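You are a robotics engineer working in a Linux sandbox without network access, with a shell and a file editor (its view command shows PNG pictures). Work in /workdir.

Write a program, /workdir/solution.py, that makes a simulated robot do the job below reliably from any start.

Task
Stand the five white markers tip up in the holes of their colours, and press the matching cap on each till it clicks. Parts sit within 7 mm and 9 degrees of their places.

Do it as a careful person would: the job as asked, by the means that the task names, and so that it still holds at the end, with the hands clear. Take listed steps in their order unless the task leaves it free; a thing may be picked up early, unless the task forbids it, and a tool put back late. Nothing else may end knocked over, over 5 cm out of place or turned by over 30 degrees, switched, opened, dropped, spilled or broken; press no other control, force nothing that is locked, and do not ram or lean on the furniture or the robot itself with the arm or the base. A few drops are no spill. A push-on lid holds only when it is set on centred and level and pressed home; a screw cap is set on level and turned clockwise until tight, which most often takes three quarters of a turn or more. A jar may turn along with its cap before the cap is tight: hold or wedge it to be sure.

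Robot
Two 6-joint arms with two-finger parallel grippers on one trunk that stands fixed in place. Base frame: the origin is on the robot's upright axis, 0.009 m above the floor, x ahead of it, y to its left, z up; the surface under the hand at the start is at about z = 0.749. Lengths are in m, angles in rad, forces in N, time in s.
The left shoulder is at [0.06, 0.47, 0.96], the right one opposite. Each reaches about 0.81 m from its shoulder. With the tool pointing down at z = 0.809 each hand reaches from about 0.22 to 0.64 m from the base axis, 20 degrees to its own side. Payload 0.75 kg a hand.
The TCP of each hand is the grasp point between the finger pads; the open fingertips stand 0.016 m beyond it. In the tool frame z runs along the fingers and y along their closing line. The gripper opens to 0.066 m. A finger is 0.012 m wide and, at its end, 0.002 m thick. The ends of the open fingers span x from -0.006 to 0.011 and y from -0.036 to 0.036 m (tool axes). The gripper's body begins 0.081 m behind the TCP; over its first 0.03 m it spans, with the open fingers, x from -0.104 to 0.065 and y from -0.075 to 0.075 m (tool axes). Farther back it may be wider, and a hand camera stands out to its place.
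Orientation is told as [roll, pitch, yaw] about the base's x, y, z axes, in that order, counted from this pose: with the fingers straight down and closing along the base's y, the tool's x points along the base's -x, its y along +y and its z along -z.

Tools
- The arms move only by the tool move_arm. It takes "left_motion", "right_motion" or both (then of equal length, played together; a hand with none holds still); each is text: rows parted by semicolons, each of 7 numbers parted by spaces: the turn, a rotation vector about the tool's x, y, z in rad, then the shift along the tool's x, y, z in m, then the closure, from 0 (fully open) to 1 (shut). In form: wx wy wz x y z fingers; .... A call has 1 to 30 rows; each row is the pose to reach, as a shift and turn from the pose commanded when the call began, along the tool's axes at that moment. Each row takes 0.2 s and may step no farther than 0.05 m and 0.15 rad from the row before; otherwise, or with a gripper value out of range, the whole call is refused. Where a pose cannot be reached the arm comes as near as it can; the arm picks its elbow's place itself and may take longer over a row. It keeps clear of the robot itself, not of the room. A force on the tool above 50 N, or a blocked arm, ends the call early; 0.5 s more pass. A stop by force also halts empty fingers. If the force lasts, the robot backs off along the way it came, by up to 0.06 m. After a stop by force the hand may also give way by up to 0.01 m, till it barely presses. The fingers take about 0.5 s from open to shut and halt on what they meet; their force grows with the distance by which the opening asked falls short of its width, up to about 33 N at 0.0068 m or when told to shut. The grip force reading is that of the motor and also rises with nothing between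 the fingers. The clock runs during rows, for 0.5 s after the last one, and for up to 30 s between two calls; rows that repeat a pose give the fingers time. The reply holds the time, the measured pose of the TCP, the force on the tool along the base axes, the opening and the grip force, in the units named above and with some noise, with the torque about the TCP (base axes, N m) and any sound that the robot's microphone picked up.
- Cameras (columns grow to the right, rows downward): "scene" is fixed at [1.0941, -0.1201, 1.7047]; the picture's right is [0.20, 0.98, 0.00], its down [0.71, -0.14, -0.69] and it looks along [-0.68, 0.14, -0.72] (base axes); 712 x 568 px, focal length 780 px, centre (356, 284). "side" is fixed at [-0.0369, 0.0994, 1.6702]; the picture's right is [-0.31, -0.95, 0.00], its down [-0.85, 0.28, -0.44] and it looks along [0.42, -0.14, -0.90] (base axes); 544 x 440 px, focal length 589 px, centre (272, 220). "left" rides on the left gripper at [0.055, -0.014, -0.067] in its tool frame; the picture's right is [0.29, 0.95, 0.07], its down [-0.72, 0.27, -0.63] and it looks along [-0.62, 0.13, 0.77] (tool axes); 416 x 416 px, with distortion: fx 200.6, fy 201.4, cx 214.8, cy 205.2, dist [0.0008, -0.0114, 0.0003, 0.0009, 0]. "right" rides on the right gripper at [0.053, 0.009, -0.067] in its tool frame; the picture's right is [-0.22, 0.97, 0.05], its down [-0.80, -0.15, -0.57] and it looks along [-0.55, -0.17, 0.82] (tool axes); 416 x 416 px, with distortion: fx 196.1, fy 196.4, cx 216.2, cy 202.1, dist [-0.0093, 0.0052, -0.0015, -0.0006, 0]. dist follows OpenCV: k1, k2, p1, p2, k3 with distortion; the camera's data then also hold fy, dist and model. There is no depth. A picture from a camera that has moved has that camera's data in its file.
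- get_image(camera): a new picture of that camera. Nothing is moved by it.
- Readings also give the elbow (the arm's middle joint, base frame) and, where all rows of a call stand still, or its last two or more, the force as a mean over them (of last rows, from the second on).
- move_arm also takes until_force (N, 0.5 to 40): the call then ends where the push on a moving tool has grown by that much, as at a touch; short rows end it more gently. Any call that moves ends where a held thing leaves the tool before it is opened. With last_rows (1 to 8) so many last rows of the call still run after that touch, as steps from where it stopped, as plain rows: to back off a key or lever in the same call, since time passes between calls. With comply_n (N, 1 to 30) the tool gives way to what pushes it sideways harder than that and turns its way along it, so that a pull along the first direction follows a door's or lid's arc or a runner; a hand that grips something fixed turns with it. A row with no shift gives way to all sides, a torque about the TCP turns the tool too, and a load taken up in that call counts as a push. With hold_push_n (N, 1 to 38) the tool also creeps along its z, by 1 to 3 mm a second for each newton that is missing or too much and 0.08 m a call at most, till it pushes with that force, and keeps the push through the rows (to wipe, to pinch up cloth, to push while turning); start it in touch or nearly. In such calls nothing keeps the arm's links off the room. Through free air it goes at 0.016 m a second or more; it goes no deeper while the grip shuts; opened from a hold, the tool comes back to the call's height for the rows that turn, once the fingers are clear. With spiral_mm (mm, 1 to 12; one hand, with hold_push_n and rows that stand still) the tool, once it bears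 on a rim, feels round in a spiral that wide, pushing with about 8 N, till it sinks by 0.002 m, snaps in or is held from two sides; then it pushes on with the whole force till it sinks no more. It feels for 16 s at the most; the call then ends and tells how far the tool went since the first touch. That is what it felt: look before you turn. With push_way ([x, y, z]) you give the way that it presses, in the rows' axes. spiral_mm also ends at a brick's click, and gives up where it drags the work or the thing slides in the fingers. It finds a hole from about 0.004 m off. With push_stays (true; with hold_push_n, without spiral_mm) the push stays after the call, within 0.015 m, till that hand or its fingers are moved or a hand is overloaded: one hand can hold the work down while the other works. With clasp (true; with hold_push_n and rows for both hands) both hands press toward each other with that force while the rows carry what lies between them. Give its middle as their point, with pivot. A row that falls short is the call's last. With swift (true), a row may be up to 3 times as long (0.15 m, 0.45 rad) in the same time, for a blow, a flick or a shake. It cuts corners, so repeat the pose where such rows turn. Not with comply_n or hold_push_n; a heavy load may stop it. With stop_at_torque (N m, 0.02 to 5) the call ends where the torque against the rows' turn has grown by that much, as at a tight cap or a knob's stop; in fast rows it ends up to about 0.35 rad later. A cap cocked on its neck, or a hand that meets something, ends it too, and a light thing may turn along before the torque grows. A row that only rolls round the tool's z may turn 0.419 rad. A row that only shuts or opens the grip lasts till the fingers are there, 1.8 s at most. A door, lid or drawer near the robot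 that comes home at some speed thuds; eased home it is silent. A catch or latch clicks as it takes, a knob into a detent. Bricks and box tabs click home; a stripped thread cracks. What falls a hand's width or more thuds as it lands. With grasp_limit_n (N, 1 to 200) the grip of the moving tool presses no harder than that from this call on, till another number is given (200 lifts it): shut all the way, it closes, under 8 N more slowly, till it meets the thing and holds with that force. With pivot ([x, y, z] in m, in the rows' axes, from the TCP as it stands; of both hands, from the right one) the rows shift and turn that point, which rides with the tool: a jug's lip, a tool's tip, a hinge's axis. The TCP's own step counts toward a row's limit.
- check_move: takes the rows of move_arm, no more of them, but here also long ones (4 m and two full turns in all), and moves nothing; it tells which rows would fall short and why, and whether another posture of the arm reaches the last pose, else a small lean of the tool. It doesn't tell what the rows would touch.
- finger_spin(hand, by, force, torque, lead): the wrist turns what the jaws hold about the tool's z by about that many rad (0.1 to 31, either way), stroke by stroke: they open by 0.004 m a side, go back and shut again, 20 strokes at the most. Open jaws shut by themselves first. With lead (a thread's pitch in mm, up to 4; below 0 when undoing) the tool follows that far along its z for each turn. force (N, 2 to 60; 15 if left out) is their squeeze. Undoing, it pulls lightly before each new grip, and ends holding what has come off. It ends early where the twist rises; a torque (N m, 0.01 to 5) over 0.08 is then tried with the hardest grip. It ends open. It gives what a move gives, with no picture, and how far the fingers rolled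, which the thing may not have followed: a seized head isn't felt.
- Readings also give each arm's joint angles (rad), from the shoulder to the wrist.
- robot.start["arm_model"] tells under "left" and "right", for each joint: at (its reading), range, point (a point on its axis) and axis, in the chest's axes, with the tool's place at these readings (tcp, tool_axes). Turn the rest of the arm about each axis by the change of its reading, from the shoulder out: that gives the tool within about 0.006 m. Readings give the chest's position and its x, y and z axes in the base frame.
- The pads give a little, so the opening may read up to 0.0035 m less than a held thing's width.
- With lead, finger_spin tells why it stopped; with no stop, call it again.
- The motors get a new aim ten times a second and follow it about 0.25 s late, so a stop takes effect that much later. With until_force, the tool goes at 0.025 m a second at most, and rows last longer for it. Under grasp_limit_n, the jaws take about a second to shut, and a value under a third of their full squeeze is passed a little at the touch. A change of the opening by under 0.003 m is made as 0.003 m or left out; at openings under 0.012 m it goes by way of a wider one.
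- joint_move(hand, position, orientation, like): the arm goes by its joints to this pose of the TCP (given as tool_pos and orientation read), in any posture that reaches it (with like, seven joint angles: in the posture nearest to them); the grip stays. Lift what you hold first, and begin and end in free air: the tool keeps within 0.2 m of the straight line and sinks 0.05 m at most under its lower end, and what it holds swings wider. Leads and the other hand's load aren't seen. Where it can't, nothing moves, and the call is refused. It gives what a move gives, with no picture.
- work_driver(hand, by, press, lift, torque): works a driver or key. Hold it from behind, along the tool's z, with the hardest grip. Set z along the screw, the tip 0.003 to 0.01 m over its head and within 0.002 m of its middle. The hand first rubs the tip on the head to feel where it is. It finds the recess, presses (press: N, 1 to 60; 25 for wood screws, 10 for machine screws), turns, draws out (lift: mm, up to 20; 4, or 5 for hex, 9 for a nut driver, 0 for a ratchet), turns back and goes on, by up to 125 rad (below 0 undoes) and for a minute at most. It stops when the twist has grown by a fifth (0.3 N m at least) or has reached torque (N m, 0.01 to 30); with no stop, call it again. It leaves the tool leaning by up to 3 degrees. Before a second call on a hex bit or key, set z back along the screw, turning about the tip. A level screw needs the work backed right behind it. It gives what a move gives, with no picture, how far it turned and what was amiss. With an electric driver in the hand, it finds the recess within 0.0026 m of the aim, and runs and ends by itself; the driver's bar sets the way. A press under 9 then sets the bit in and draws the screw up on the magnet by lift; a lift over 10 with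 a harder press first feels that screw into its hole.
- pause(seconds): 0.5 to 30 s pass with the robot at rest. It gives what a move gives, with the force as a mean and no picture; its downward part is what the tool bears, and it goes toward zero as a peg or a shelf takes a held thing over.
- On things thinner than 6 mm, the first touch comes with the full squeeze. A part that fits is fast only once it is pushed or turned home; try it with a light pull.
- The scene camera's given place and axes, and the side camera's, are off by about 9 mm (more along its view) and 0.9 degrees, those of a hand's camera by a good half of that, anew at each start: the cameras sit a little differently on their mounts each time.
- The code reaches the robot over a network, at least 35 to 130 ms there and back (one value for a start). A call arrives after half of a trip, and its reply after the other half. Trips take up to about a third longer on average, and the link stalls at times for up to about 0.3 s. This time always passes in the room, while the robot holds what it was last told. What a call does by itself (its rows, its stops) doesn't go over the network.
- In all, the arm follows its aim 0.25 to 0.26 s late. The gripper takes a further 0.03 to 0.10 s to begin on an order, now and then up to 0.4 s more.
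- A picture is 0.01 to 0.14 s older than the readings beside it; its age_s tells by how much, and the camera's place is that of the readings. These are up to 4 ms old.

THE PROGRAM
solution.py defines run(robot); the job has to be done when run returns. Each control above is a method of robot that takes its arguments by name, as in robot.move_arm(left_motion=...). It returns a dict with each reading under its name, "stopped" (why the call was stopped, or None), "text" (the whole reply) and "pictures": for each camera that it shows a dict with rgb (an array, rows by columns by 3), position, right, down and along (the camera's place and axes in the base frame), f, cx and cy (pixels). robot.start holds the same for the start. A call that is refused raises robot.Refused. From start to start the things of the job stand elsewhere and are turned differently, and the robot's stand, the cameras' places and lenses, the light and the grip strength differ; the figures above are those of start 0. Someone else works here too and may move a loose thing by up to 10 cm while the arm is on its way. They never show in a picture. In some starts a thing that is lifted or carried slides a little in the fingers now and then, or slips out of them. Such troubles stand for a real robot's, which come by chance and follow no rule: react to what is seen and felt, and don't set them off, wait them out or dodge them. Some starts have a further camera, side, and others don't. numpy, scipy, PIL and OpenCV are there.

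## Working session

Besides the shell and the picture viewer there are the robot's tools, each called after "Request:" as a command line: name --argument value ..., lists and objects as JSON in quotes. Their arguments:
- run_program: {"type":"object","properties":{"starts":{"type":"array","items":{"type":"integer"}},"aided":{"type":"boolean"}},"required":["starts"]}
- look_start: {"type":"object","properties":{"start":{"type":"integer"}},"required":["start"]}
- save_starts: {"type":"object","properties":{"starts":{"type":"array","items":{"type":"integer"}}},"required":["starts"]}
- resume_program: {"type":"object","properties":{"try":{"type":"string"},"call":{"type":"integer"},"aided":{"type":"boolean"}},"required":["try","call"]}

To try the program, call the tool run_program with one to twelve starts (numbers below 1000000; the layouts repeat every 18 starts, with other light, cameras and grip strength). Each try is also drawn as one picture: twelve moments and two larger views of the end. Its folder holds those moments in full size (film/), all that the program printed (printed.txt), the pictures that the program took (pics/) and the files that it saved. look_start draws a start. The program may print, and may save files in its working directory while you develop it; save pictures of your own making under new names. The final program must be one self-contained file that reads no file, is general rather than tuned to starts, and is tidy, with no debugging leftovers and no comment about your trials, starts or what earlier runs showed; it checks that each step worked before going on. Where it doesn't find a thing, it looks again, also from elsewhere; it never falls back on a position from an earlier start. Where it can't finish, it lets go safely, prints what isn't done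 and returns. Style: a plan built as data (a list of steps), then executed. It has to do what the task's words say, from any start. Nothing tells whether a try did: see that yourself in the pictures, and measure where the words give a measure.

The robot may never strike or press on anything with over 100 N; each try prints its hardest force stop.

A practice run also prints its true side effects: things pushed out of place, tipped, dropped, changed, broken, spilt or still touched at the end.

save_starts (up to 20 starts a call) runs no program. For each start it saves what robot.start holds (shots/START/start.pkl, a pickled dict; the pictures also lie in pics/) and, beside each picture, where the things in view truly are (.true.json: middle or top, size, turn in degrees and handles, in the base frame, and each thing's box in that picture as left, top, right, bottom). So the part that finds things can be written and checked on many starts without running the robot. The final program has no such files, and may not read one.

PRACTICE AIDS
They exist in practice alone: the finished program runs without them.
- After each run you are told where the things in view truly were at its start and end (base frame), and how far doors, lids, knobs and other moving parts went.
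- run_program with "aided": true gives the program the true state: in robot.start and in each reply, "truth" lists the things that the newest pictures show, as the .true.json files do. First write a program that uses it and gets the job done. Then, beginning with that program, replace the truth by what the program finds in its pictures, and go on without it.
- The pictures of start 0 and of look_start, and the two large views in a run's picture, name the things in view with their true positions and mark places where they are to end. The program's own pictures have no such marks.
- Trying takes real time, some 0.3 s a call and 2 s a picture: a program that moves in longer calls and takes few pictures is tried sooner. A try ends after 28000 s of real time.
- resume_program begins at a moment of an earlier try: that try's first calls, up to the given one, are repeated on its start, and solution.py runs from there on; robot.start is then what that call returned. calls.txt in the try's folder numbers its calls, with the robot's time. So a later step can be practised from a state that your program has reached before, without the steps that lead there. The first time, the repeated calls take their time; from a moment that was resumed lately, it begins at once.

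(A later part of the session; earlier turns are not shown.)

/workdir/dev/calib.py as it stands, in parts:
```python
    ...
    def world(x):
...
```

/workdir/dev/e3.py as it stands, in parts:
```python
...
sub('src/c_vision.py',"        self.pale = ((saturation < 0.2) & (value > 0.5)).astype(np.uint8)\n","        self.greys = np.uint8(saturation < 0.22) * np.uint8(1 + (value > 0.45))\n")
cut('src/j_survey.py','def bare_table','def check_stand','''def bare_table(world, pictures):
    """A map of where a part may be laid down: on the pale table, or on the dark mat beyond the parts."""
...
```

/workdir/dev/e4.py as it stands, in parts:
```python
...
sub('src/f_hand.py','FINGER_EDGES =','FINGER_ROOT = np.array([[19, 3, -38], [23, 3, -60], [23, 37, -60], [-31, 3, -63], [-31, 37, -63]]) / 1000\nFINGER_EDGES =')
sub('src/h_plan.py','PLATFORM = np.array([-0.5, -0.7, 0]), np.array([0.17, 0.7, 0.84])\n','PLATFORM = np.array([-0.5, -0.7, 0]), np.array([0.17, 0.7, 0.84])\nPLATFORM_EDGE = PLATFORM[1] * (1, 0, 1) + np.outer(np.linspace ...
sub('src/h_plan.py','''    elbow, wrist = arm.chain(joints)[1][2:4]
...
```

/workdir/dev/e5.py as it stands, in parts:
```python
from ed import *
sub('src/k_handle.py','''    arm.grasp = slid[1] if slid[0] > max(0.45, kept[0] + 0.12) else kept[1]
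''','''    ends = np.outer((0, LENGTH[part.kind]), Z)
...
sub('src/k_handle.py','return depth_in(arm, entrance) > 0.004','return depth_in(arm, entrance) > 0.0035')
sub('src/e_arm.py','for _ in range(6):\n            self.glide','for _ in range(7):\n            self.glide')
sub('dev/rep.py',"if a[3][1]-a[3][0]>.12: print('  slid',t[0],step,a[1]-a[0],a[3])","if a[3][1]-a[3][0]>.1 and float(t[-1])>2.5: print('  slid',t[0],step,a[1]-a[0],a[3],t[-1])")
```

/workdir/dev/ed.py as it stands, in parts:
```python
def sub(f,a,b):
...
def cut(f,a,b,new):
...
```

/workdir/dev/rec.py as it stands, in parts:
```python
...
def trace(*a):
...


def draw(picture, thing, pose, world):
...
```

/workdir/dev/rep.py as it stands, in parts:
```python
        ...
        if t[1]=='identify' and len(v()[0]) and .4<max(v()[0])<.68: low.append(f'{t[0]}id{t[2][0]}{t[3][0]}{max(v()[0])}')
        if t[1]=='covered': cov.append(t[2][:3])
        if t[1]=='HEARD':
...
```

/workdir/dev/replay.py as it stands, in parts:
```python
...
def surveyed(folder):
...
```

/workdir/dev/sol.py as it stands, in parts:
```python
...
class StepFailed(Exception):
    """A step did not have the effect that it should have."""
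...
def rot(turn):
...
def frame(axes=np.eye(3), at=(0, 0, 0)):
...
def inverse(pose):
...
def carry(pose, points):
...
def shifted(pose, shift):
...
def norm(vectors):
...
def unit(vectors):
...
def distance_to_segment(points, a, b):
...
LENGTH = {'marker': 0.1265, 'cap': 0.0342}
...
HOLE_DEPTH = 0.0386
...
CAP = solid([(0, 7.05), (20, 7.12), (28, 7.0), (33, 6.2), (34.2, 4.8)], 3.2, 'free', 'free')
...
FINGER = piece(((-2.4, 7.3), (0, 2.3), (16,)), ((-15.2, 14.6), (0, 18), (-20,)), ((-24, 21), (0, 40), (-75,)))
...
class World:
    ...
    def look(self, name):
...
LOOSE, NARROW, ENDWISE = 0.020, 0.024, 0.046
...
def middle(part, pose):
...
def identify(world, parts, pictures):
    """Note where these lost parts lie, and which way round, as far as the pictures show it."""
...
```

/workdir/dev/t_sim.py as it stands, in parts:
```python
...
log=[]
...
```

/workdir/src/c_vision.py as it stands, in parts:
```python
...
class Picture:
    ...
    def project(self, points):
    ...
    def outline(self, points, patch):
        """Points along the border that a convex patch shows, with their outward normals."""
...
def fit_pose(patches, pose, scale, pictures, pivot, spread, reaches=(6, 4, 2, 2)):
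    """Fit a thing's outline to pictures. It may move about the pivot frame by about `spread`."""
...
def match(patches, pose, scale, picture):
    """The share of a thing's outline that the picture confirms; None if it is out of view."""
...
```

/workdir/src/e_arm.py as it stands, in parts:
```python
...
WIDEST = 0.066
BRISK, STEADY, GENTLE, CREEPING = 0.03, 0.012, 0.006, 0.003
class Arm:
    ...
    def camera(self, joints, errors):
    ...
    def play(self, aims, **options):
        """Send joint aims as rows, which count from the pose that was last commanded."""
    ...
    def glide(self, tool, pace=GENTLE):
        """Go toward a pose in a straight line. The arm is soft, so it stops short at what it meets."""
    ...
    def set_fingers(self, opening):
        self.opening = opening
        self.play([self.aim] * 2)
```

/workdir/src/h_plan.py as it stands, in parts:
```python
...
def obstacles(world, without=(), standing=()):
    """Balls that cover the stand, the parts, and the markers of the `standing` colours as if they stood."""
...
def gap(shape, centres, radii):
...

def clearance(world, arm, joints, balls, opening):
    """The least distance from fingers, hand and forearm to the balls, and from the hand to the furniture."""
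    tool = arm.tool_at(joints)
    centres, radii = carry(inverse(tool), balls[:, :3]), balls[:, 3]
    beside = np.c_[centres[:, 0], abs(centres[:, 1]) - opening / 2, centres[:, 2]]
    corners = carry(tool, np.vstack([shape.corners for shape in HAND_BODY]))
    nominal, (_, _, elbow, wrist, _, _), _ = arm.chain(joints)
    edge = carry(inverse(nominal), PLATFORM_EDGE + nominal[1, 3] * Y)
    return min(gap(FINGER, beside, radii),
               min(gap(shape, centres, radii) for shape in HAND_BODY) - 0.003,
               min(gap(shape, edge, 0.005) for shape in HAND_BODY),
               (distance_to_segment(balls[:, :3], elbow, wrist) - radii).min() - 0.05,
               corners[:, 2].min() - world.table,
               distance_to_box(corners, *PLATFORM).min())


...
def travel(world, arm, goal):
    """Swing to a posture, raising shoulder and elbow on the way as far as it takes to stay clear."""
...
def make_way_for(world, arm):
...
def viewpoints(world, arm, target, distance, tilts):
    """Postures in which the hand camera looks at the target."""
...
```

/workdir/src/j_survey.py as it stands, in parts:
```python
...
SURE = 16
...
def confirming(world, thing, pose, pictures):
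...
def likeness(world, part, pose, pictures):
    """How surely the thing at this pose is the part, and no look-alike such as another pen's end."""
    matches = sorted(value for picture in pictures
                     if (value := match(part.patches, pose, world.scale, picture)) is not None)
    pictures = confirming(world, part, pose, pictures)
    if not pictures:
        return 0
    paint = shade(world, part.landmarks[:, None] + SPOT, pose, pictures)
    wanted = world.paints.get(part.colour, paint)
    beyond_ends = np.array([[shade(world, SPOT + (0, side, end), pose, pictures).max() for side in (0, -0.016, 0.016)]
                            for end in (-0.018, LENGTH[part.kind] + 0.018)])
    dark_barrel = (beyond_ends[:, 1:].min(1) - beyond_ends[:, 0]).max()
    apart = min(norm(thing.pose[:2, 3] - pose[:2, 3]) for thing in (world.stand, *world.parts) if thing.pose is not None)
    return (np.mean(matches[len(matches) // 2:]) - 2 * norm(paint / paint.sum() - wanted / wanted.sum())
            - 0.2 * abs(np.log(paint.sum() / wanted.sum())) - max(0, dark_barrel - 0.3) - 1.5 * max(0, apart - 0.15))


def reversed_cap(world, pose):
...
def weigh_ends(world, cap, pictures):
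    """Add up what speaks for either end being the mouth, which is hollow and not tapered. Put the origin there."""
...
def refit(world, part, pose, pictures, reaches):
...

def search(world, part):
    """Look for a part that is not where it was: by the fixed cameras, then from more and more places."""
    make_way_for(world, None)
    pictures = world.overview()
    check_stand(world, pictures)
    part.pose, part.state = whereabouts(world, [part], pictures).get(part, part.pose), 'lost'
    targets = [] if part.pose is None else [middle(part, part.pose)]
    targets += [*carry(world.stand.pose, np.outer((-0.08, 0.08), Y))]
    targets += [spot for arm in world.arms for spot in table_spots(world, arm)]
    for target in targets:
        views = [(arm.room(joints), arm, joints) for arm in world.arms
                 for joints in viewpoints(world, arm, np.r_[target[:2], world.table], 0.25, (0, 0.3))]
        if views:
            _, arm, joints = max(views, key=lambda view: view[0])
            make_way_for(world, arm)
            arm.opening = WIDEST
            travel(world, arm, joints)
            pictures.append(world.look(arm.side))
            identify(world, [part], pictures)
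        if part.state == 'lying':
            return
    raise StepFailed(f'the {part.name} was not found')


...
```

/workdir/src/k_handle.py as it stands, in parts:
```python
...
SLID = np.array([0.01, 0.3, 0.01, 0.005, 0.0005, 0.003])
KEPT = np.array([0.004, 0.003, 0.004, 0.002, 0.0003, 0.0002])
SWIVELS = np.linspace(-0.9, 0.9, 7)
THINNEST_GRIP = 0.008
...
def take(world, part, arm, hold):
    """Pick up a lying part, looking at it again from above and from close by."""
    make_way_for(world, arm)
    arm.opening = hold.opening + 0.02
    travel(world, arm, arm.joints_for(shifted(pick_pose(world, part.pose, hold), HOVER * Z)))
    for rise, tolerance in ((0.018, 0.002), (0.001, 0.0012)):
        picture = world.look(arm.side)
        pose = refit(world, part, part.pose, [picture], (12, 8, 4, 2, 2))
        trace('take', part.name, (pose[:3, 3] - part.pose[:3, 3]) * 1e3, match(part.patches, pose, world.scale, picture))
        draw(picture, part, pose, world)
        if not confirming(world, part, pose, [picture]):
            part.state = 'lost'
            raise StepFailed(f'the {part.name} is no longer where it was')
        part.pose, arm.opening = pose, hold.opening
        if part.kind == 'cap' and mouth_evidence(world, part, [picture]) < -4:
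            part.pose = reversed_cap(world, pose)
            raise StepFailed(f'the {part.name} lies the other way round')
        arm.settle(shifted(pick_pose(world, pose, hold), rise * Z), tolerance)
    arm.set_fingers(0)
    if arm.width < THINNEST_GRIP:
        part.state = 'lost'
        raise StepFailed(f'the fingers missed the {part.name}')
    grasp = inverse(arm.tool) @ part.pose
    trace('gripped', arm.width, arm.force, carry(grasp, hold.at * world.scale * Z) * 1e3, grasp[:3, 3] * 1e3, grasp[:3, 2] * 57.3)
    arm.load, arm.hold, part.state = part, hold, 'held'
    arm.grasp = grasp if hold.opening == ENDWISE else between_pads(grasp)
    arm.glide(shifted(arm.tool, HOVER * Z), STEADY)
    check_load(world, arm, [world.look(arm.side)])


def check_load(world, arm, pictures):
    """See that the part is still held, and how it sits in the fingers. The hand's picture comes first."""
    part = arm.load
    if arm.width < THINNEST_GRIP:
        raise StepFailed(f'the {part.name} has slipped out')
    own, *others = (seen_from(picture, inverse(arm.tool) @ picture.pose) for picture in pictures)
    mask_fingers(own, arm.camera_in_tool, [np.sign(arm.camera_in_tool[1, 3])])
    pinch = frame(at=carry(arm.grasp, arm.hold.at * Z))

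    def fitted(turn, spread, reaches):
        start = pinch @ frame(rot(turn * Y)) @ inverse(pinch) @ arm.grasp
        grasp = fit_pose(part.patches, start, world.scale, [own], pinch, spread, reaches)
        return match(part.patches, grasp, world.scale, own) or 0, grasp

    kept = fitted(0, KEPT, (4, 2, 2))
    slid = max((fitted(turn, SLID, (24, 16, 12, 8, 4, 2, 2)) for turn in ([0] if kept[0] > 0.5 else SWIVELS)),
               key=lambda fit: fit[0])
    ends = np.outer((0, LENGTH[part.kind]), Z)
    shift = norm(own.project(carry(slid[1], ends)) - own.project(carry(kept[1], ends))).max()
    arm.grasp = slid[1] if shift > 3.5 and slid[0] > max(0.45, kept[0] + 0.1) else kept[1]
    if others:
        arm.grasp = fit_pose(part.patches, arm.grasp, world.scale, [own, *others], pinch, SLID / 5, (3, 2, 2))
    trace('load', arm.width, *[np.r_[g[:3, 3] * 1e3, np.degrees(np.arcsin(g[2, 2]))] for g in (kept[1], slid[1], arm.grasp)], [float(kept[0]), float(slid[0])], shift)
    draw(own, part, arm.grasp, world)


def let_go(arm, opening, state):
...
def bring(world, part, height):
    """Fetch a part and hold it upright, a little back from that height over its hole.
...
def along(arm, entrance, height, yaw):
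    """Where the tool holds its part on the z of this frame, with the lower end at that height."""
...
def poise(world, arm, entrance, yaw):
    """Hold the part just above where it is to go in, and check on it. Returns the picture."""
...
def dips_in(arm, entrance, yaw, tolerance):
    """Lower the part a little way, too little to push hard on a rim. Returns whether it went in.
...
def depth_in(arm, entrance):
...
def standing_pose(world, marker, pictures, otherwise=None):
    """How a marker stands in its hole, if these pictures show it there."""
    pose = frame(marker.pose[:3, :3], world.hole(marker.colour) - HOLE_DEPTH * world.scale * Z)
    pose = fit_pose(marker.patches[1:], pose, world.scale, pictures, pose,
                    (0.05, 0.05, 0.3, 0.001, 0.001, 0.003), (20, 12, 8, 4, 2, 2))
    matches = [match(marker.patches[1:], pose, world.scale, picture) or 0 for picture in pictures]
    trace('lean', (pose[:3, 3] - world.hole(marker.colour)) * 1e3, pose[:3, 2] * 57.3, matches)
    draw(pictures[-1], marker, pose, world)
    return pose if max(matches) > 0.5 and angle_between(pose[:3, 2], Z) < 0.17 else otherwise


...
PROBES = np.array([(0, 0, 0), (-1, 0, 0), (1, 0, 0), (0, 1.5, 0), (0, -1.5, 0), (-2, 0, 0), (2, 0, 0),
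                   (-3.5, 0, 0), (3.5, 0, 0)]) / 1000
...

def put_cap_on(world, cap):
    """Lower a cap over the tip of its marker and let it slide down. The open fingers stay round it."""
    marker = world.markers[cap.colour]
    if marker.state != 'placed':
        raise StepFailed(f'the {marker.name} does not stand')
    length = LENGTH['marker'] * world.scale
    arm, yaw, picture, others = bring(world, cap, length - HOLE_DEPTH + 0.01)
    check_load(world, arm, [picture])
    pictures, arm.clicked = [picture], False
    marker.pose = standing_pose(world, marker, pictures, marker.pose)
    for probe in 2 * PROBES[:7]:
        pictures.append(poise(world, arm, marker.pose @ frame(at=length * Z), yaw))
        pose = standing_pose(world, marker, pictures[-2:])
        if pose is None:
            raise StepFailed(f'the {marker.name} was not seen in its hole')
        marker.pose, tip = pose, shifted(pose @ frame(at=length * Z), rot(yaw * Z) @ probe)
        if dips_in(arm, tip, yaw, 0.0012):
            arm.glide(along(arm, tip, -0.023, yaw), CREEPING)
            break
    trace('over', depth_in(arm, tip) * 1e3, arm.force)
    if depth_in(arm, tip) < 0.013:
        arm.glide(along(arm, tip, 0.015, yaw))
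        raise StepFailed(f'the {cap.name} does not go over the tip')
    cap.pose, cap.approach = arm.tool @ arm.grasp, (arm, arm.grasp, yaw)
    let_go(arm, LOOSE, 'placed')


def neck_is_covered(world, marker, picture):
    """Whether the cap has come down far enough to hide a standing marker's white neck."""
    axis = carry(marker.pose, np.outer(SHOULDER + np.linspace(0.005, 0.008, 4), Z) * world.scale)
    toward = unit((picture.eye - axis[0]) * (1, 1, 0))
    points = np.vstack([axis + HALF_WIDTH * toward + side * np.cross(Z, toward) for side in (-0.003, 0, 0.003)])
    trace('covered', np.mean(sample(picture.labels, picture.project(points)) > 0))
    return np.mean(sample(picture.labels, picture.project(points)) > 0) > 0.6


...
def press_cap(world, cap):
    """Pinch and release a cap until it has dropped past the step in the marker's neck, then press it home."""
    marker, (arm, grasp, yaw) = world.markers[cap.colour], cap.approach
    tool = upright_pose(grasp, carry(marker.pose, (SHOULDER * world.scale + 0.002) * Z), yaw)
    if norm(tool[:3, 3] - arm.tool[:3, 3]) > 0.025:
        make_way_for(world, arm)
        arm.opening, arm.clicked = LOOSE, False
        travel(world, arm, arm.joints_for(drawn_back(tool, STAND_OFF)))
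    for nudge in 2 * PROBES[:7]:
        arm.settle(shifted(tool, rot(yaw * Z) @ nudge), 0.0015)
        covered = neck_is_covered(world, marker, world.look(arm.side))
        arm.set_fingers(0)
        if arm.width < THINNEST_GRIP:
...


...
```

```bash
cd /workdir/dev; grep -h identify ../runs/011_start1{11,18}/trace.txt | grep -E "orange cap|green cap" | head -5; cat > t_id2.py <<'E'
from replay import *
rows=[]
for f,c in (('011_start111','orange'),('011_start118','green'),('013_start110','purple')):
    w,P=surveyed('/workdir/runs/'+f);identify(w,w.markers.values(),P);o=[];lk=sol.likeness
    def l2(world,part,pose,pics): v=lk(world,part,pose,pics);o.append((v,pose));return v
    sol.likeness=l2;identify(w,[w.caps[c]],P);sol.likeness=lk;o.sort(key=lambda x:-x[0]);v,pose=o[1];cap=w.caps[c]
    M=[(m,i) for i,p in enumerate(P) if (m:=match(cap.patches,pose,w.scale,p)) is not None];M.sort(reverse=True)
    print(f,v,middle(cap,pose)*1e3,middle(cap,o[0][1])*1e3,[round(m,2) for m,i in M]);t=[]
    for m,i in M[:8]:
        p=P[i];u=p.project(middle(cap,pose));im=cv2.resize(cv2.getRectSubPix(np.clip(p.rgb[...,::-1]*220,0,255).astype(np.uint8),(60,60),tuple(map(float,u))),None,fx=3,fy=3)
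        for q in p.project(p.outline(carry(pose,CAP.points),CAP)[0]): cv2.circle(im,tuple(int(x) for x in (q-u)*3+90),1,(255,255,0),-1)
        t.append(im)
    rows.append(np.hstack(t+[t[0]*0]*(8-len(t))))
cv2.imwrite('v.png',np.vstack(rows))
E
rm -f v.png; python t_id2.py
```

```text
62 identify orange cap [0.92, 0.2, 0.2, -0.31]
62 identify green cap [0.94]
417 identify green cap []
61 identify orange cap [0.83, 0.44, 0.39, 0.25, 0.43, 0.2]
61 identify green cap [0.89, 0.74, 0, -1.12]
011_start111 0.8149547597519867 [476.  428.  758.7] [478.3 428.2 758.6] [1.0, 1.0, 0.94, 0.86, 0.79, 0.78, 0.75, 0.75, 0.74, 0.74, 0.69, 0.65]
011_start118 0.7239322707203089 [283.2 505.9 757.7] [281.2 500.3 757.6] [1.0, 1.0, 0.79, 0.69, 0.65, 0.25, 0.21, 0.06, 0.03]
013_start110 0.5950639324828776 [263.6 303.5 765. ] [276.6 203.5 764.6] [1.0, 0.83, 0.56, 0.56, 0.55, 0.54, 0.54, 0.53, 0.53, 0.48, 0.44, 0.44, 0.41, 0.32, 0.31, 0.3, 0.15]
```

View /workdir/dev/v.png

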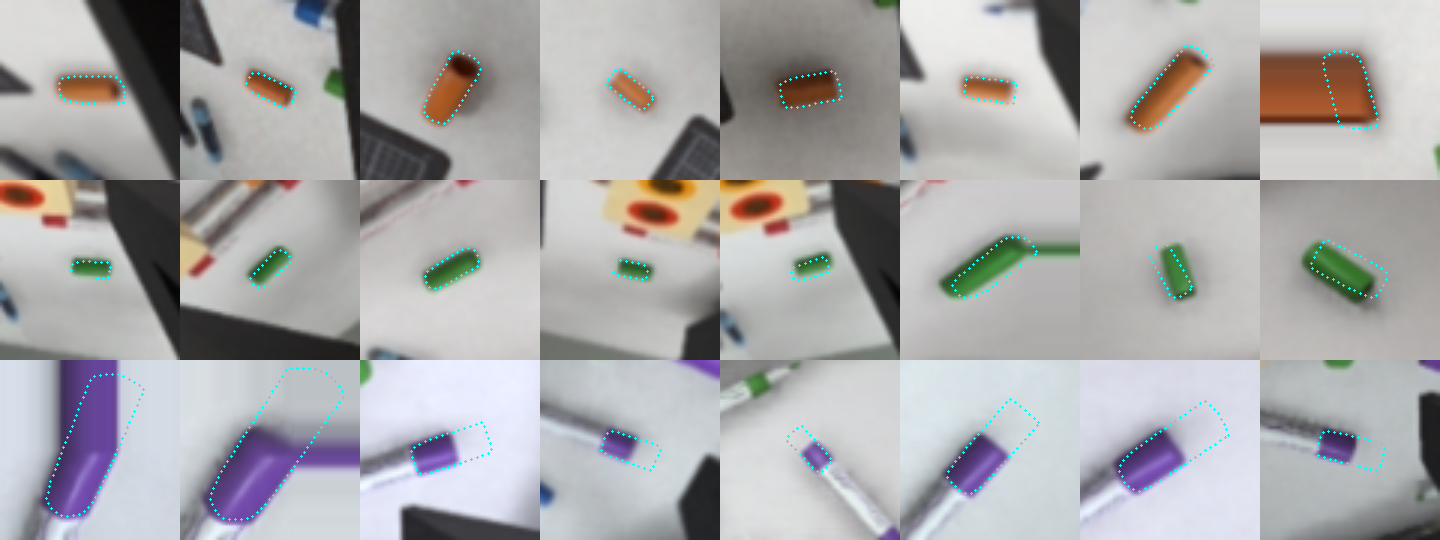

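```bash
cd /workdir && python - <<'E'
import sys; sys.path.insert(0,'dev')
from ed import *
J='src/j_survey.py';K='src/k_handle.py'
sub(J,'''    return (np.mean(matches[len(matches) // 2:]) - 2 * norm(paint / paint.sum() - wanted / wanted.sum())
            - 0.2 * abs(np.log(paint.sum() / wanted.sum())) - max(0, dark_barrel - 0.3) - 1.5 * max(0, apart - 0.15))
''','''    taken = any(norm(carry(other.pose, other.landmarks) - middle(part, pose)).min() < 0.012
                for other in world.parts if other.state == 'lying' and other is not part)
    doubts = (2 * norm(paint / paint.sum() - wanted / wanted.sum()), 0.2 * abs(np.log(paint.sum() / wanted.sum())),
              max(0, dark_barrel - 0.3), 1.5 * max(0, apart - 0.15), 0.25 * taken)
    return np.mean(matches[len(matches) // 2:]) - sum(doubts)
''')
sub(J,'''def search(world, part):
''','''def look_from(world, arm, joints):
    make_way_for(world, arm)
    arm.set_fingers(WIDEST)
    travel(world, arm, joints)
    return world.look(arm.side)


def find_mouth(world, cap):
    """Look at the ends of a lying cap from low down until it is sure which of them is open."""
    centre, balls, views = middle(cap, cap.pose), obstacles(world, [cap]), []
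    for arm in world.arms:
        for joints in viewpoints(world, arm, centre, 0.2, (-0.8, -0.55, -0.3, 0)):
            eye = arm.camera(joints, arm.errors)[:3, 3]
            if (distance_to_segment(balls[:, :3], centre, eye) - balls[:, 3]).min() > 0.015:
                views.append((abs(unit(eye - centre) @ cap.pose[:3, 2]), arm, joints))
    for _ in range(4):
        if cap.certainty >= SURE or not views:
            break
        _, arm, joints = max(views, key=lambda view: view[0])
        views = [view for view in views if view[1] is not arm or abs(view[2] - joints).max() > 0.4]
        picture = look_from(world, arm, joints)
        pose = refit(world, cap, cap.pose, [picture], (8, 4, 2, 2))
        draw(picture, cap, pose, world)
        if confirming(world, cap, pose, [picture]):
            cap.pose = pose
            weigh_ends(world, cap, [picture])


def search(world, part):
''')
sub(J,'''            _, arm, joints = max(views, key=lambda view: view[0])
            make_way_for(world, arm)
            arm.opening = WIDEST
            travel(world, arm, joints)
            pictures.append(world.look(arm.side))
''','''            pictures.append(look_from(world, *max(views, key=lambda view: view[0])[1:]))
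''')
sub(J,'''        arm.opening = WIDEST
        park''','''        arm.set_fingers(WIDEST)
        park''')
sub('src/e_arm.py','''        self.opening = opening
        self.play([self.aim] * 2)''','''        if abs(opening - self.opening) > 0.001:
            self.opening = opening
            self.play([self.aim] * 2)''')
sub('src/h_plan.py','''    beside = np.c_[centres[:, 0], abs(centres[:, 1]) - opening / 2, centres[:, 2]]
''','')
sub('src/h_plan.py','''    return min(gap(FINGER, beside, radii),
''','''    return min(finger_gap(centres, radii, opening), finger_gap(edge, 0.007, opening),
''')
sub('src/h_plan.py','''def clearance(''','''def finger_gap(centres, radii, opening):
    return gap(FINGER, np.c_[centres[:, 0], abs(centres[:, 1]) - opening / 2, centres[:, 2]], radii)


def clearance(''')
sub(K,'''    arm.opening = hold.opening + 0.02
''','''    arm.set_fingers(hold.opening)
''')
sub(K,'''        part.pose, arm.opening = pose, hold.opening
        if part.kind == 'cap' and mouth_evidence(world, part, [picture]) < -4:
            part.pose = reversed_cap(world, pose)
            raise StepFailed(f'the {part.name} lies the other way round')
''','''        part.pose = pose
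        if part.kind == 'cap':
            weigh_ends(world, part, [picture])
        if part.pose[:3, 2] @ pose[:3, 2] < 0:
            raise StepFailed(f'the {part.name} lies the other way round')
''')
sub(K,'''            search(world, part)
        balls = obstacles(world, [part], standing)''','''            search(world, part)
        if part.kind == 'cap' and part.certainty < SURE:
            find_mouth(world, part)
        balls = obstacles(world, [part], standing)''')
sub(K,'''        arm.opening, arm.clicked = LOOSE, False
''','''        arm.clicked = False
        arm.set_fingers(LOOSE)
''')
cut(K,'def put_cap_on','def neck_is_covered','''def goes_over(world, arm, marker, tip, yaw):
    """Lower the held cap by stages. Returns whether it went down, and round the marker rather than beside it."""
    if not dips_in(arm, tip, yaw, 0.0012):
        return False
    for depth in (0.012, 0.023):
        arm.glide(along(arm, tip, -depth, yaw), CREEPING)
        trace('over', depth_in(arm, tip) * 1e3, arm.force)
        if depth_in(arm, tip) < 0.56 * depth:
            return False
    pose = fit_pose(marker.patches[1:2], marker.pose, world.scale, [world.look(arm.side)], marker.pose, IN_HOLE, FAR_TO_NEAR)
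    trace('coax', carry(inverse(pose) @ arm.tool, arm.grasp[:3, 3]) * 1e3)
    return norm(carry(inverse(pose) @ arm.tool, arm.grasp[:3, 3])[:2]) < 0.0065


def put_cap_on(world, cap):
    """Lower a cap over the tip of its marker and let it slide down. The open fingers stay round it."""
    marker = world.markers[cap.colour]
    if marker.state != 'placed':
        raise StepFailed(f'the {marker.name} does not stand')
    to_tip = frame(at=LENGTH['marker'] * world.scale * Z)
    arm, yaw, first, _ = bring(world, cap, to_tip[2, 3] - HOLE_DEPTH + 0.01)
    waiting, arm.clicked = arm.tool, False
    for probe in 2 * PROBES[[0, 0, 1, 2]]:
        check_load(world, arm, [first])
        marker.pose = standing_pose(world, marker, [first], marker.pose)
        pose = standing_pose(world, marker, [first, poise(world, arm, marker.pose @ to_tip, yaw)])
        if pose is not None:
            marker.pose, tip = pose, shifted(pose @ to_tip, rot(yaw * Z) @ probe)
            if goes_over(world, arm, marker, tip, yaw):
                cap.pose, cap.approach = arm.tool @ arm.grasp, (arm, arm.grasp, yaw)
                let_go(arm, LOOSE, 'placed')
                return
            arm.glide(along(arm, tip, 0.012, yaw))
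        arm.glide(waiting, STEADY)
        first = world.look(arm.side)
    cap.certainty = 0
    raise StepFailed(f'the {cap.name} does not go over the tip')


''')
sub(K,'''pictures, pose,
                    (0.05, 0.05, 0.3, 0.001, 0.001, 0.003), (20, 12, 8, 4, 2, 2))''','''pictures, pose, IN_HOLE, FAR_TO_NEAR)''')
sub(K,'''SWIVELS =''','''IN_HOLE = np.array([0.05, 0.05, 0.3, 0.001, 0.001, 0.003])
FAR_TO_NEAR = (24, 16, 12, 8, 4, 2, 2)
SWIVELS =''')
sub(K,'fitted(turn, SLID, (24, 16, 12, 8, 4, 2, 2))','fitted(turn, SLID, FAR_TO_NEAR)')
sub('dev/rep.py',"        if t[1]=='covered'","""        if t[1]=='coax' and np.linalg.norm(v()[0][:2])>3: low.append(f'{t[0]}coax{v()[0][:2]}')
        if t[1]=='ends' and 'survey' not in step and float(t[-1])<24: low.append(f'{t[0]}ends{t[2][0]}{float(t[-1]):.0f}')
        if t[1]=='covered'""")
E
python dev/build.py rec m1; cat dev/t_sim.py
```

```text
from replay import *
import json,time
class R:
    class Refused(Exception):pass
def make(i,rng,disturb=False):
    r=R();r.start=pickle.load(open(f'/workdir/shots/{i}/start.pkl','rb'));th={}
    for f in glob.glob(f'/workdir/shots/{i}/pics/*.true.json'):
        for t in json.load(open(f))['things']: th[t['name'].replace('brush marker','marker').replace('marker cap','cap').replace('marker stand','stand')]=t
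    w=World(r);w.scale=th['stand']['size'][0]/.205;w.table=th['red marker']['centre'][2]-.0074
    P=[Picture(c,r.start['pictures'][c],w.table,[]) for c in w.fixed]
    S=most_agreed([s for p in P for s in sight_stand(p,w.table,w.scale,NEAR_TABLE)]);w.stand=S.thing
    w.stand.pose=w.resting(w.stand,frame(S.pose[:3,:3],th['stand']['centre']));w.calibrated=True
    for p in w.parts:
        t=th[p.name];p.pose=lying_pose(np.r_[t['centre'][:2],w.table+.0074],rot(np.radians(t['yaw']+90+180*rng.integers(2)*(disturb or p.kind=='cap'))*Z)@X,LENGTH[p.kind]*w.scale);p.state='lying'
    for p in P:
        m=np.zeros_like(p.greys)
        for t in json.load(open(f'/workdir/shots/{i}/pics/000_{p.camera}.true.json'))['things']:
            if 'marker' in t['name']: b=t['box'];p.greys[max(0,b[1]):b[3],max(0,b[0]):b[2]]=2
    w.bare=bare_table(w,P)
    for a in w.arms: a.errors=rng.normal(size=18)*a.spread*np.r_[[.4]*9,[.8]*9];a.joints=a.rest
    if disturb:
        for p in rng.choice(w.parts,2,replace=False):
            for _ in range(100):
                d=rng.uniform(.04,.1)*rot(rng.uniform(0,6.3)*Z)@X;T=shifted(p.pose,d);s=spine(w,p,T);o=obstacles(w,[p])
                if (norm(s[:,None,:2]-o[:,:2])-o[:,3]-.007).min()>.012 and s[:,0].min()>.24: p.pose=T;break
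    return w
log=[]
def take(w,p,a,h):
    a.load,a.hold,p.state=None,h,'lying';a.width=.044
    travel(w,a,a.joints_for(shifted(pick_pose(w,p.pose,h),HOVER*Z)));g=inverse(pick_pose(w,p.pose,h))@p.pose
    a.load,p.state,a.width=p,'held',.014;a.grasp=g if h.opening==ENDWISE else between_pads(g)
def lay_down(w,a,pose):
    travel(w,a,a.joints_for(shifted(pick_pose(w,pose,a.hold._replace(roll=0)),HOVER*Z)))
    log.append(f'{a.load.name[0]}{a.load.kind[0]}>');a.load.pose,a.load.state,a.load=pose,'lying',None
def place(w,p):
    a,h=lay_ready(w,p);e=ease_of_pick(w,a,p.pose,h,obstacles(w,[p]));take(w,p,a,h);worth,yaw=best_approach(w,a,p,a.grasp)
    travel(w,a,a.joints_for(drawn_back(upright_pose(a.grasp,w.hole(p.colour)+(.01 if p.kind=='marker' else .098)*Z,yaw),STAND_OFF)))
    if min(e,worth)<.3: log.append(f'{p.name[0]}{p.kind[0]}({e:.2f},{worth:.2f})')
    p.state='placed' if p.kind=='marker' else 'home';a.load=None
def swing(s,P): s.joints=P[-1]
def recover(w):
    for a in w.arms:
        if a.load: a.load.state,a.load='lying',None
Arm.swing=swing
sol.take,sol.lay_down,sol.stand_marker,sol.put_cap_on,sol.recover=take,lay_down,place,place,recover
sol.keep_track=sol.survey=lambda w:None
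sol.print=lambda s:log.append('!'+s.split(': ')[1].replace('no arm can take the ','').replace(' to its hole.','').replace(' marker','M').replace(' cap','C'));sol.MOST_TRIES=3
if __name__=='__main__':
  for i in eval(sys.argv[1]):
    t=time.time();log.clear()
    try: w=make(i%60,np.random.default_rng(i),i>=60)
    except Exception as e: print(i,'nomake');continue
    execute(w,sol.build_plan(w))
    print(i,i%60%18,w.bare[::12,::12].sum(),' '.join(log),'LEFT '*any(p.state=='lying' for p in w.parts),'%.0fs'%(time.time()-t),flush=True)
```

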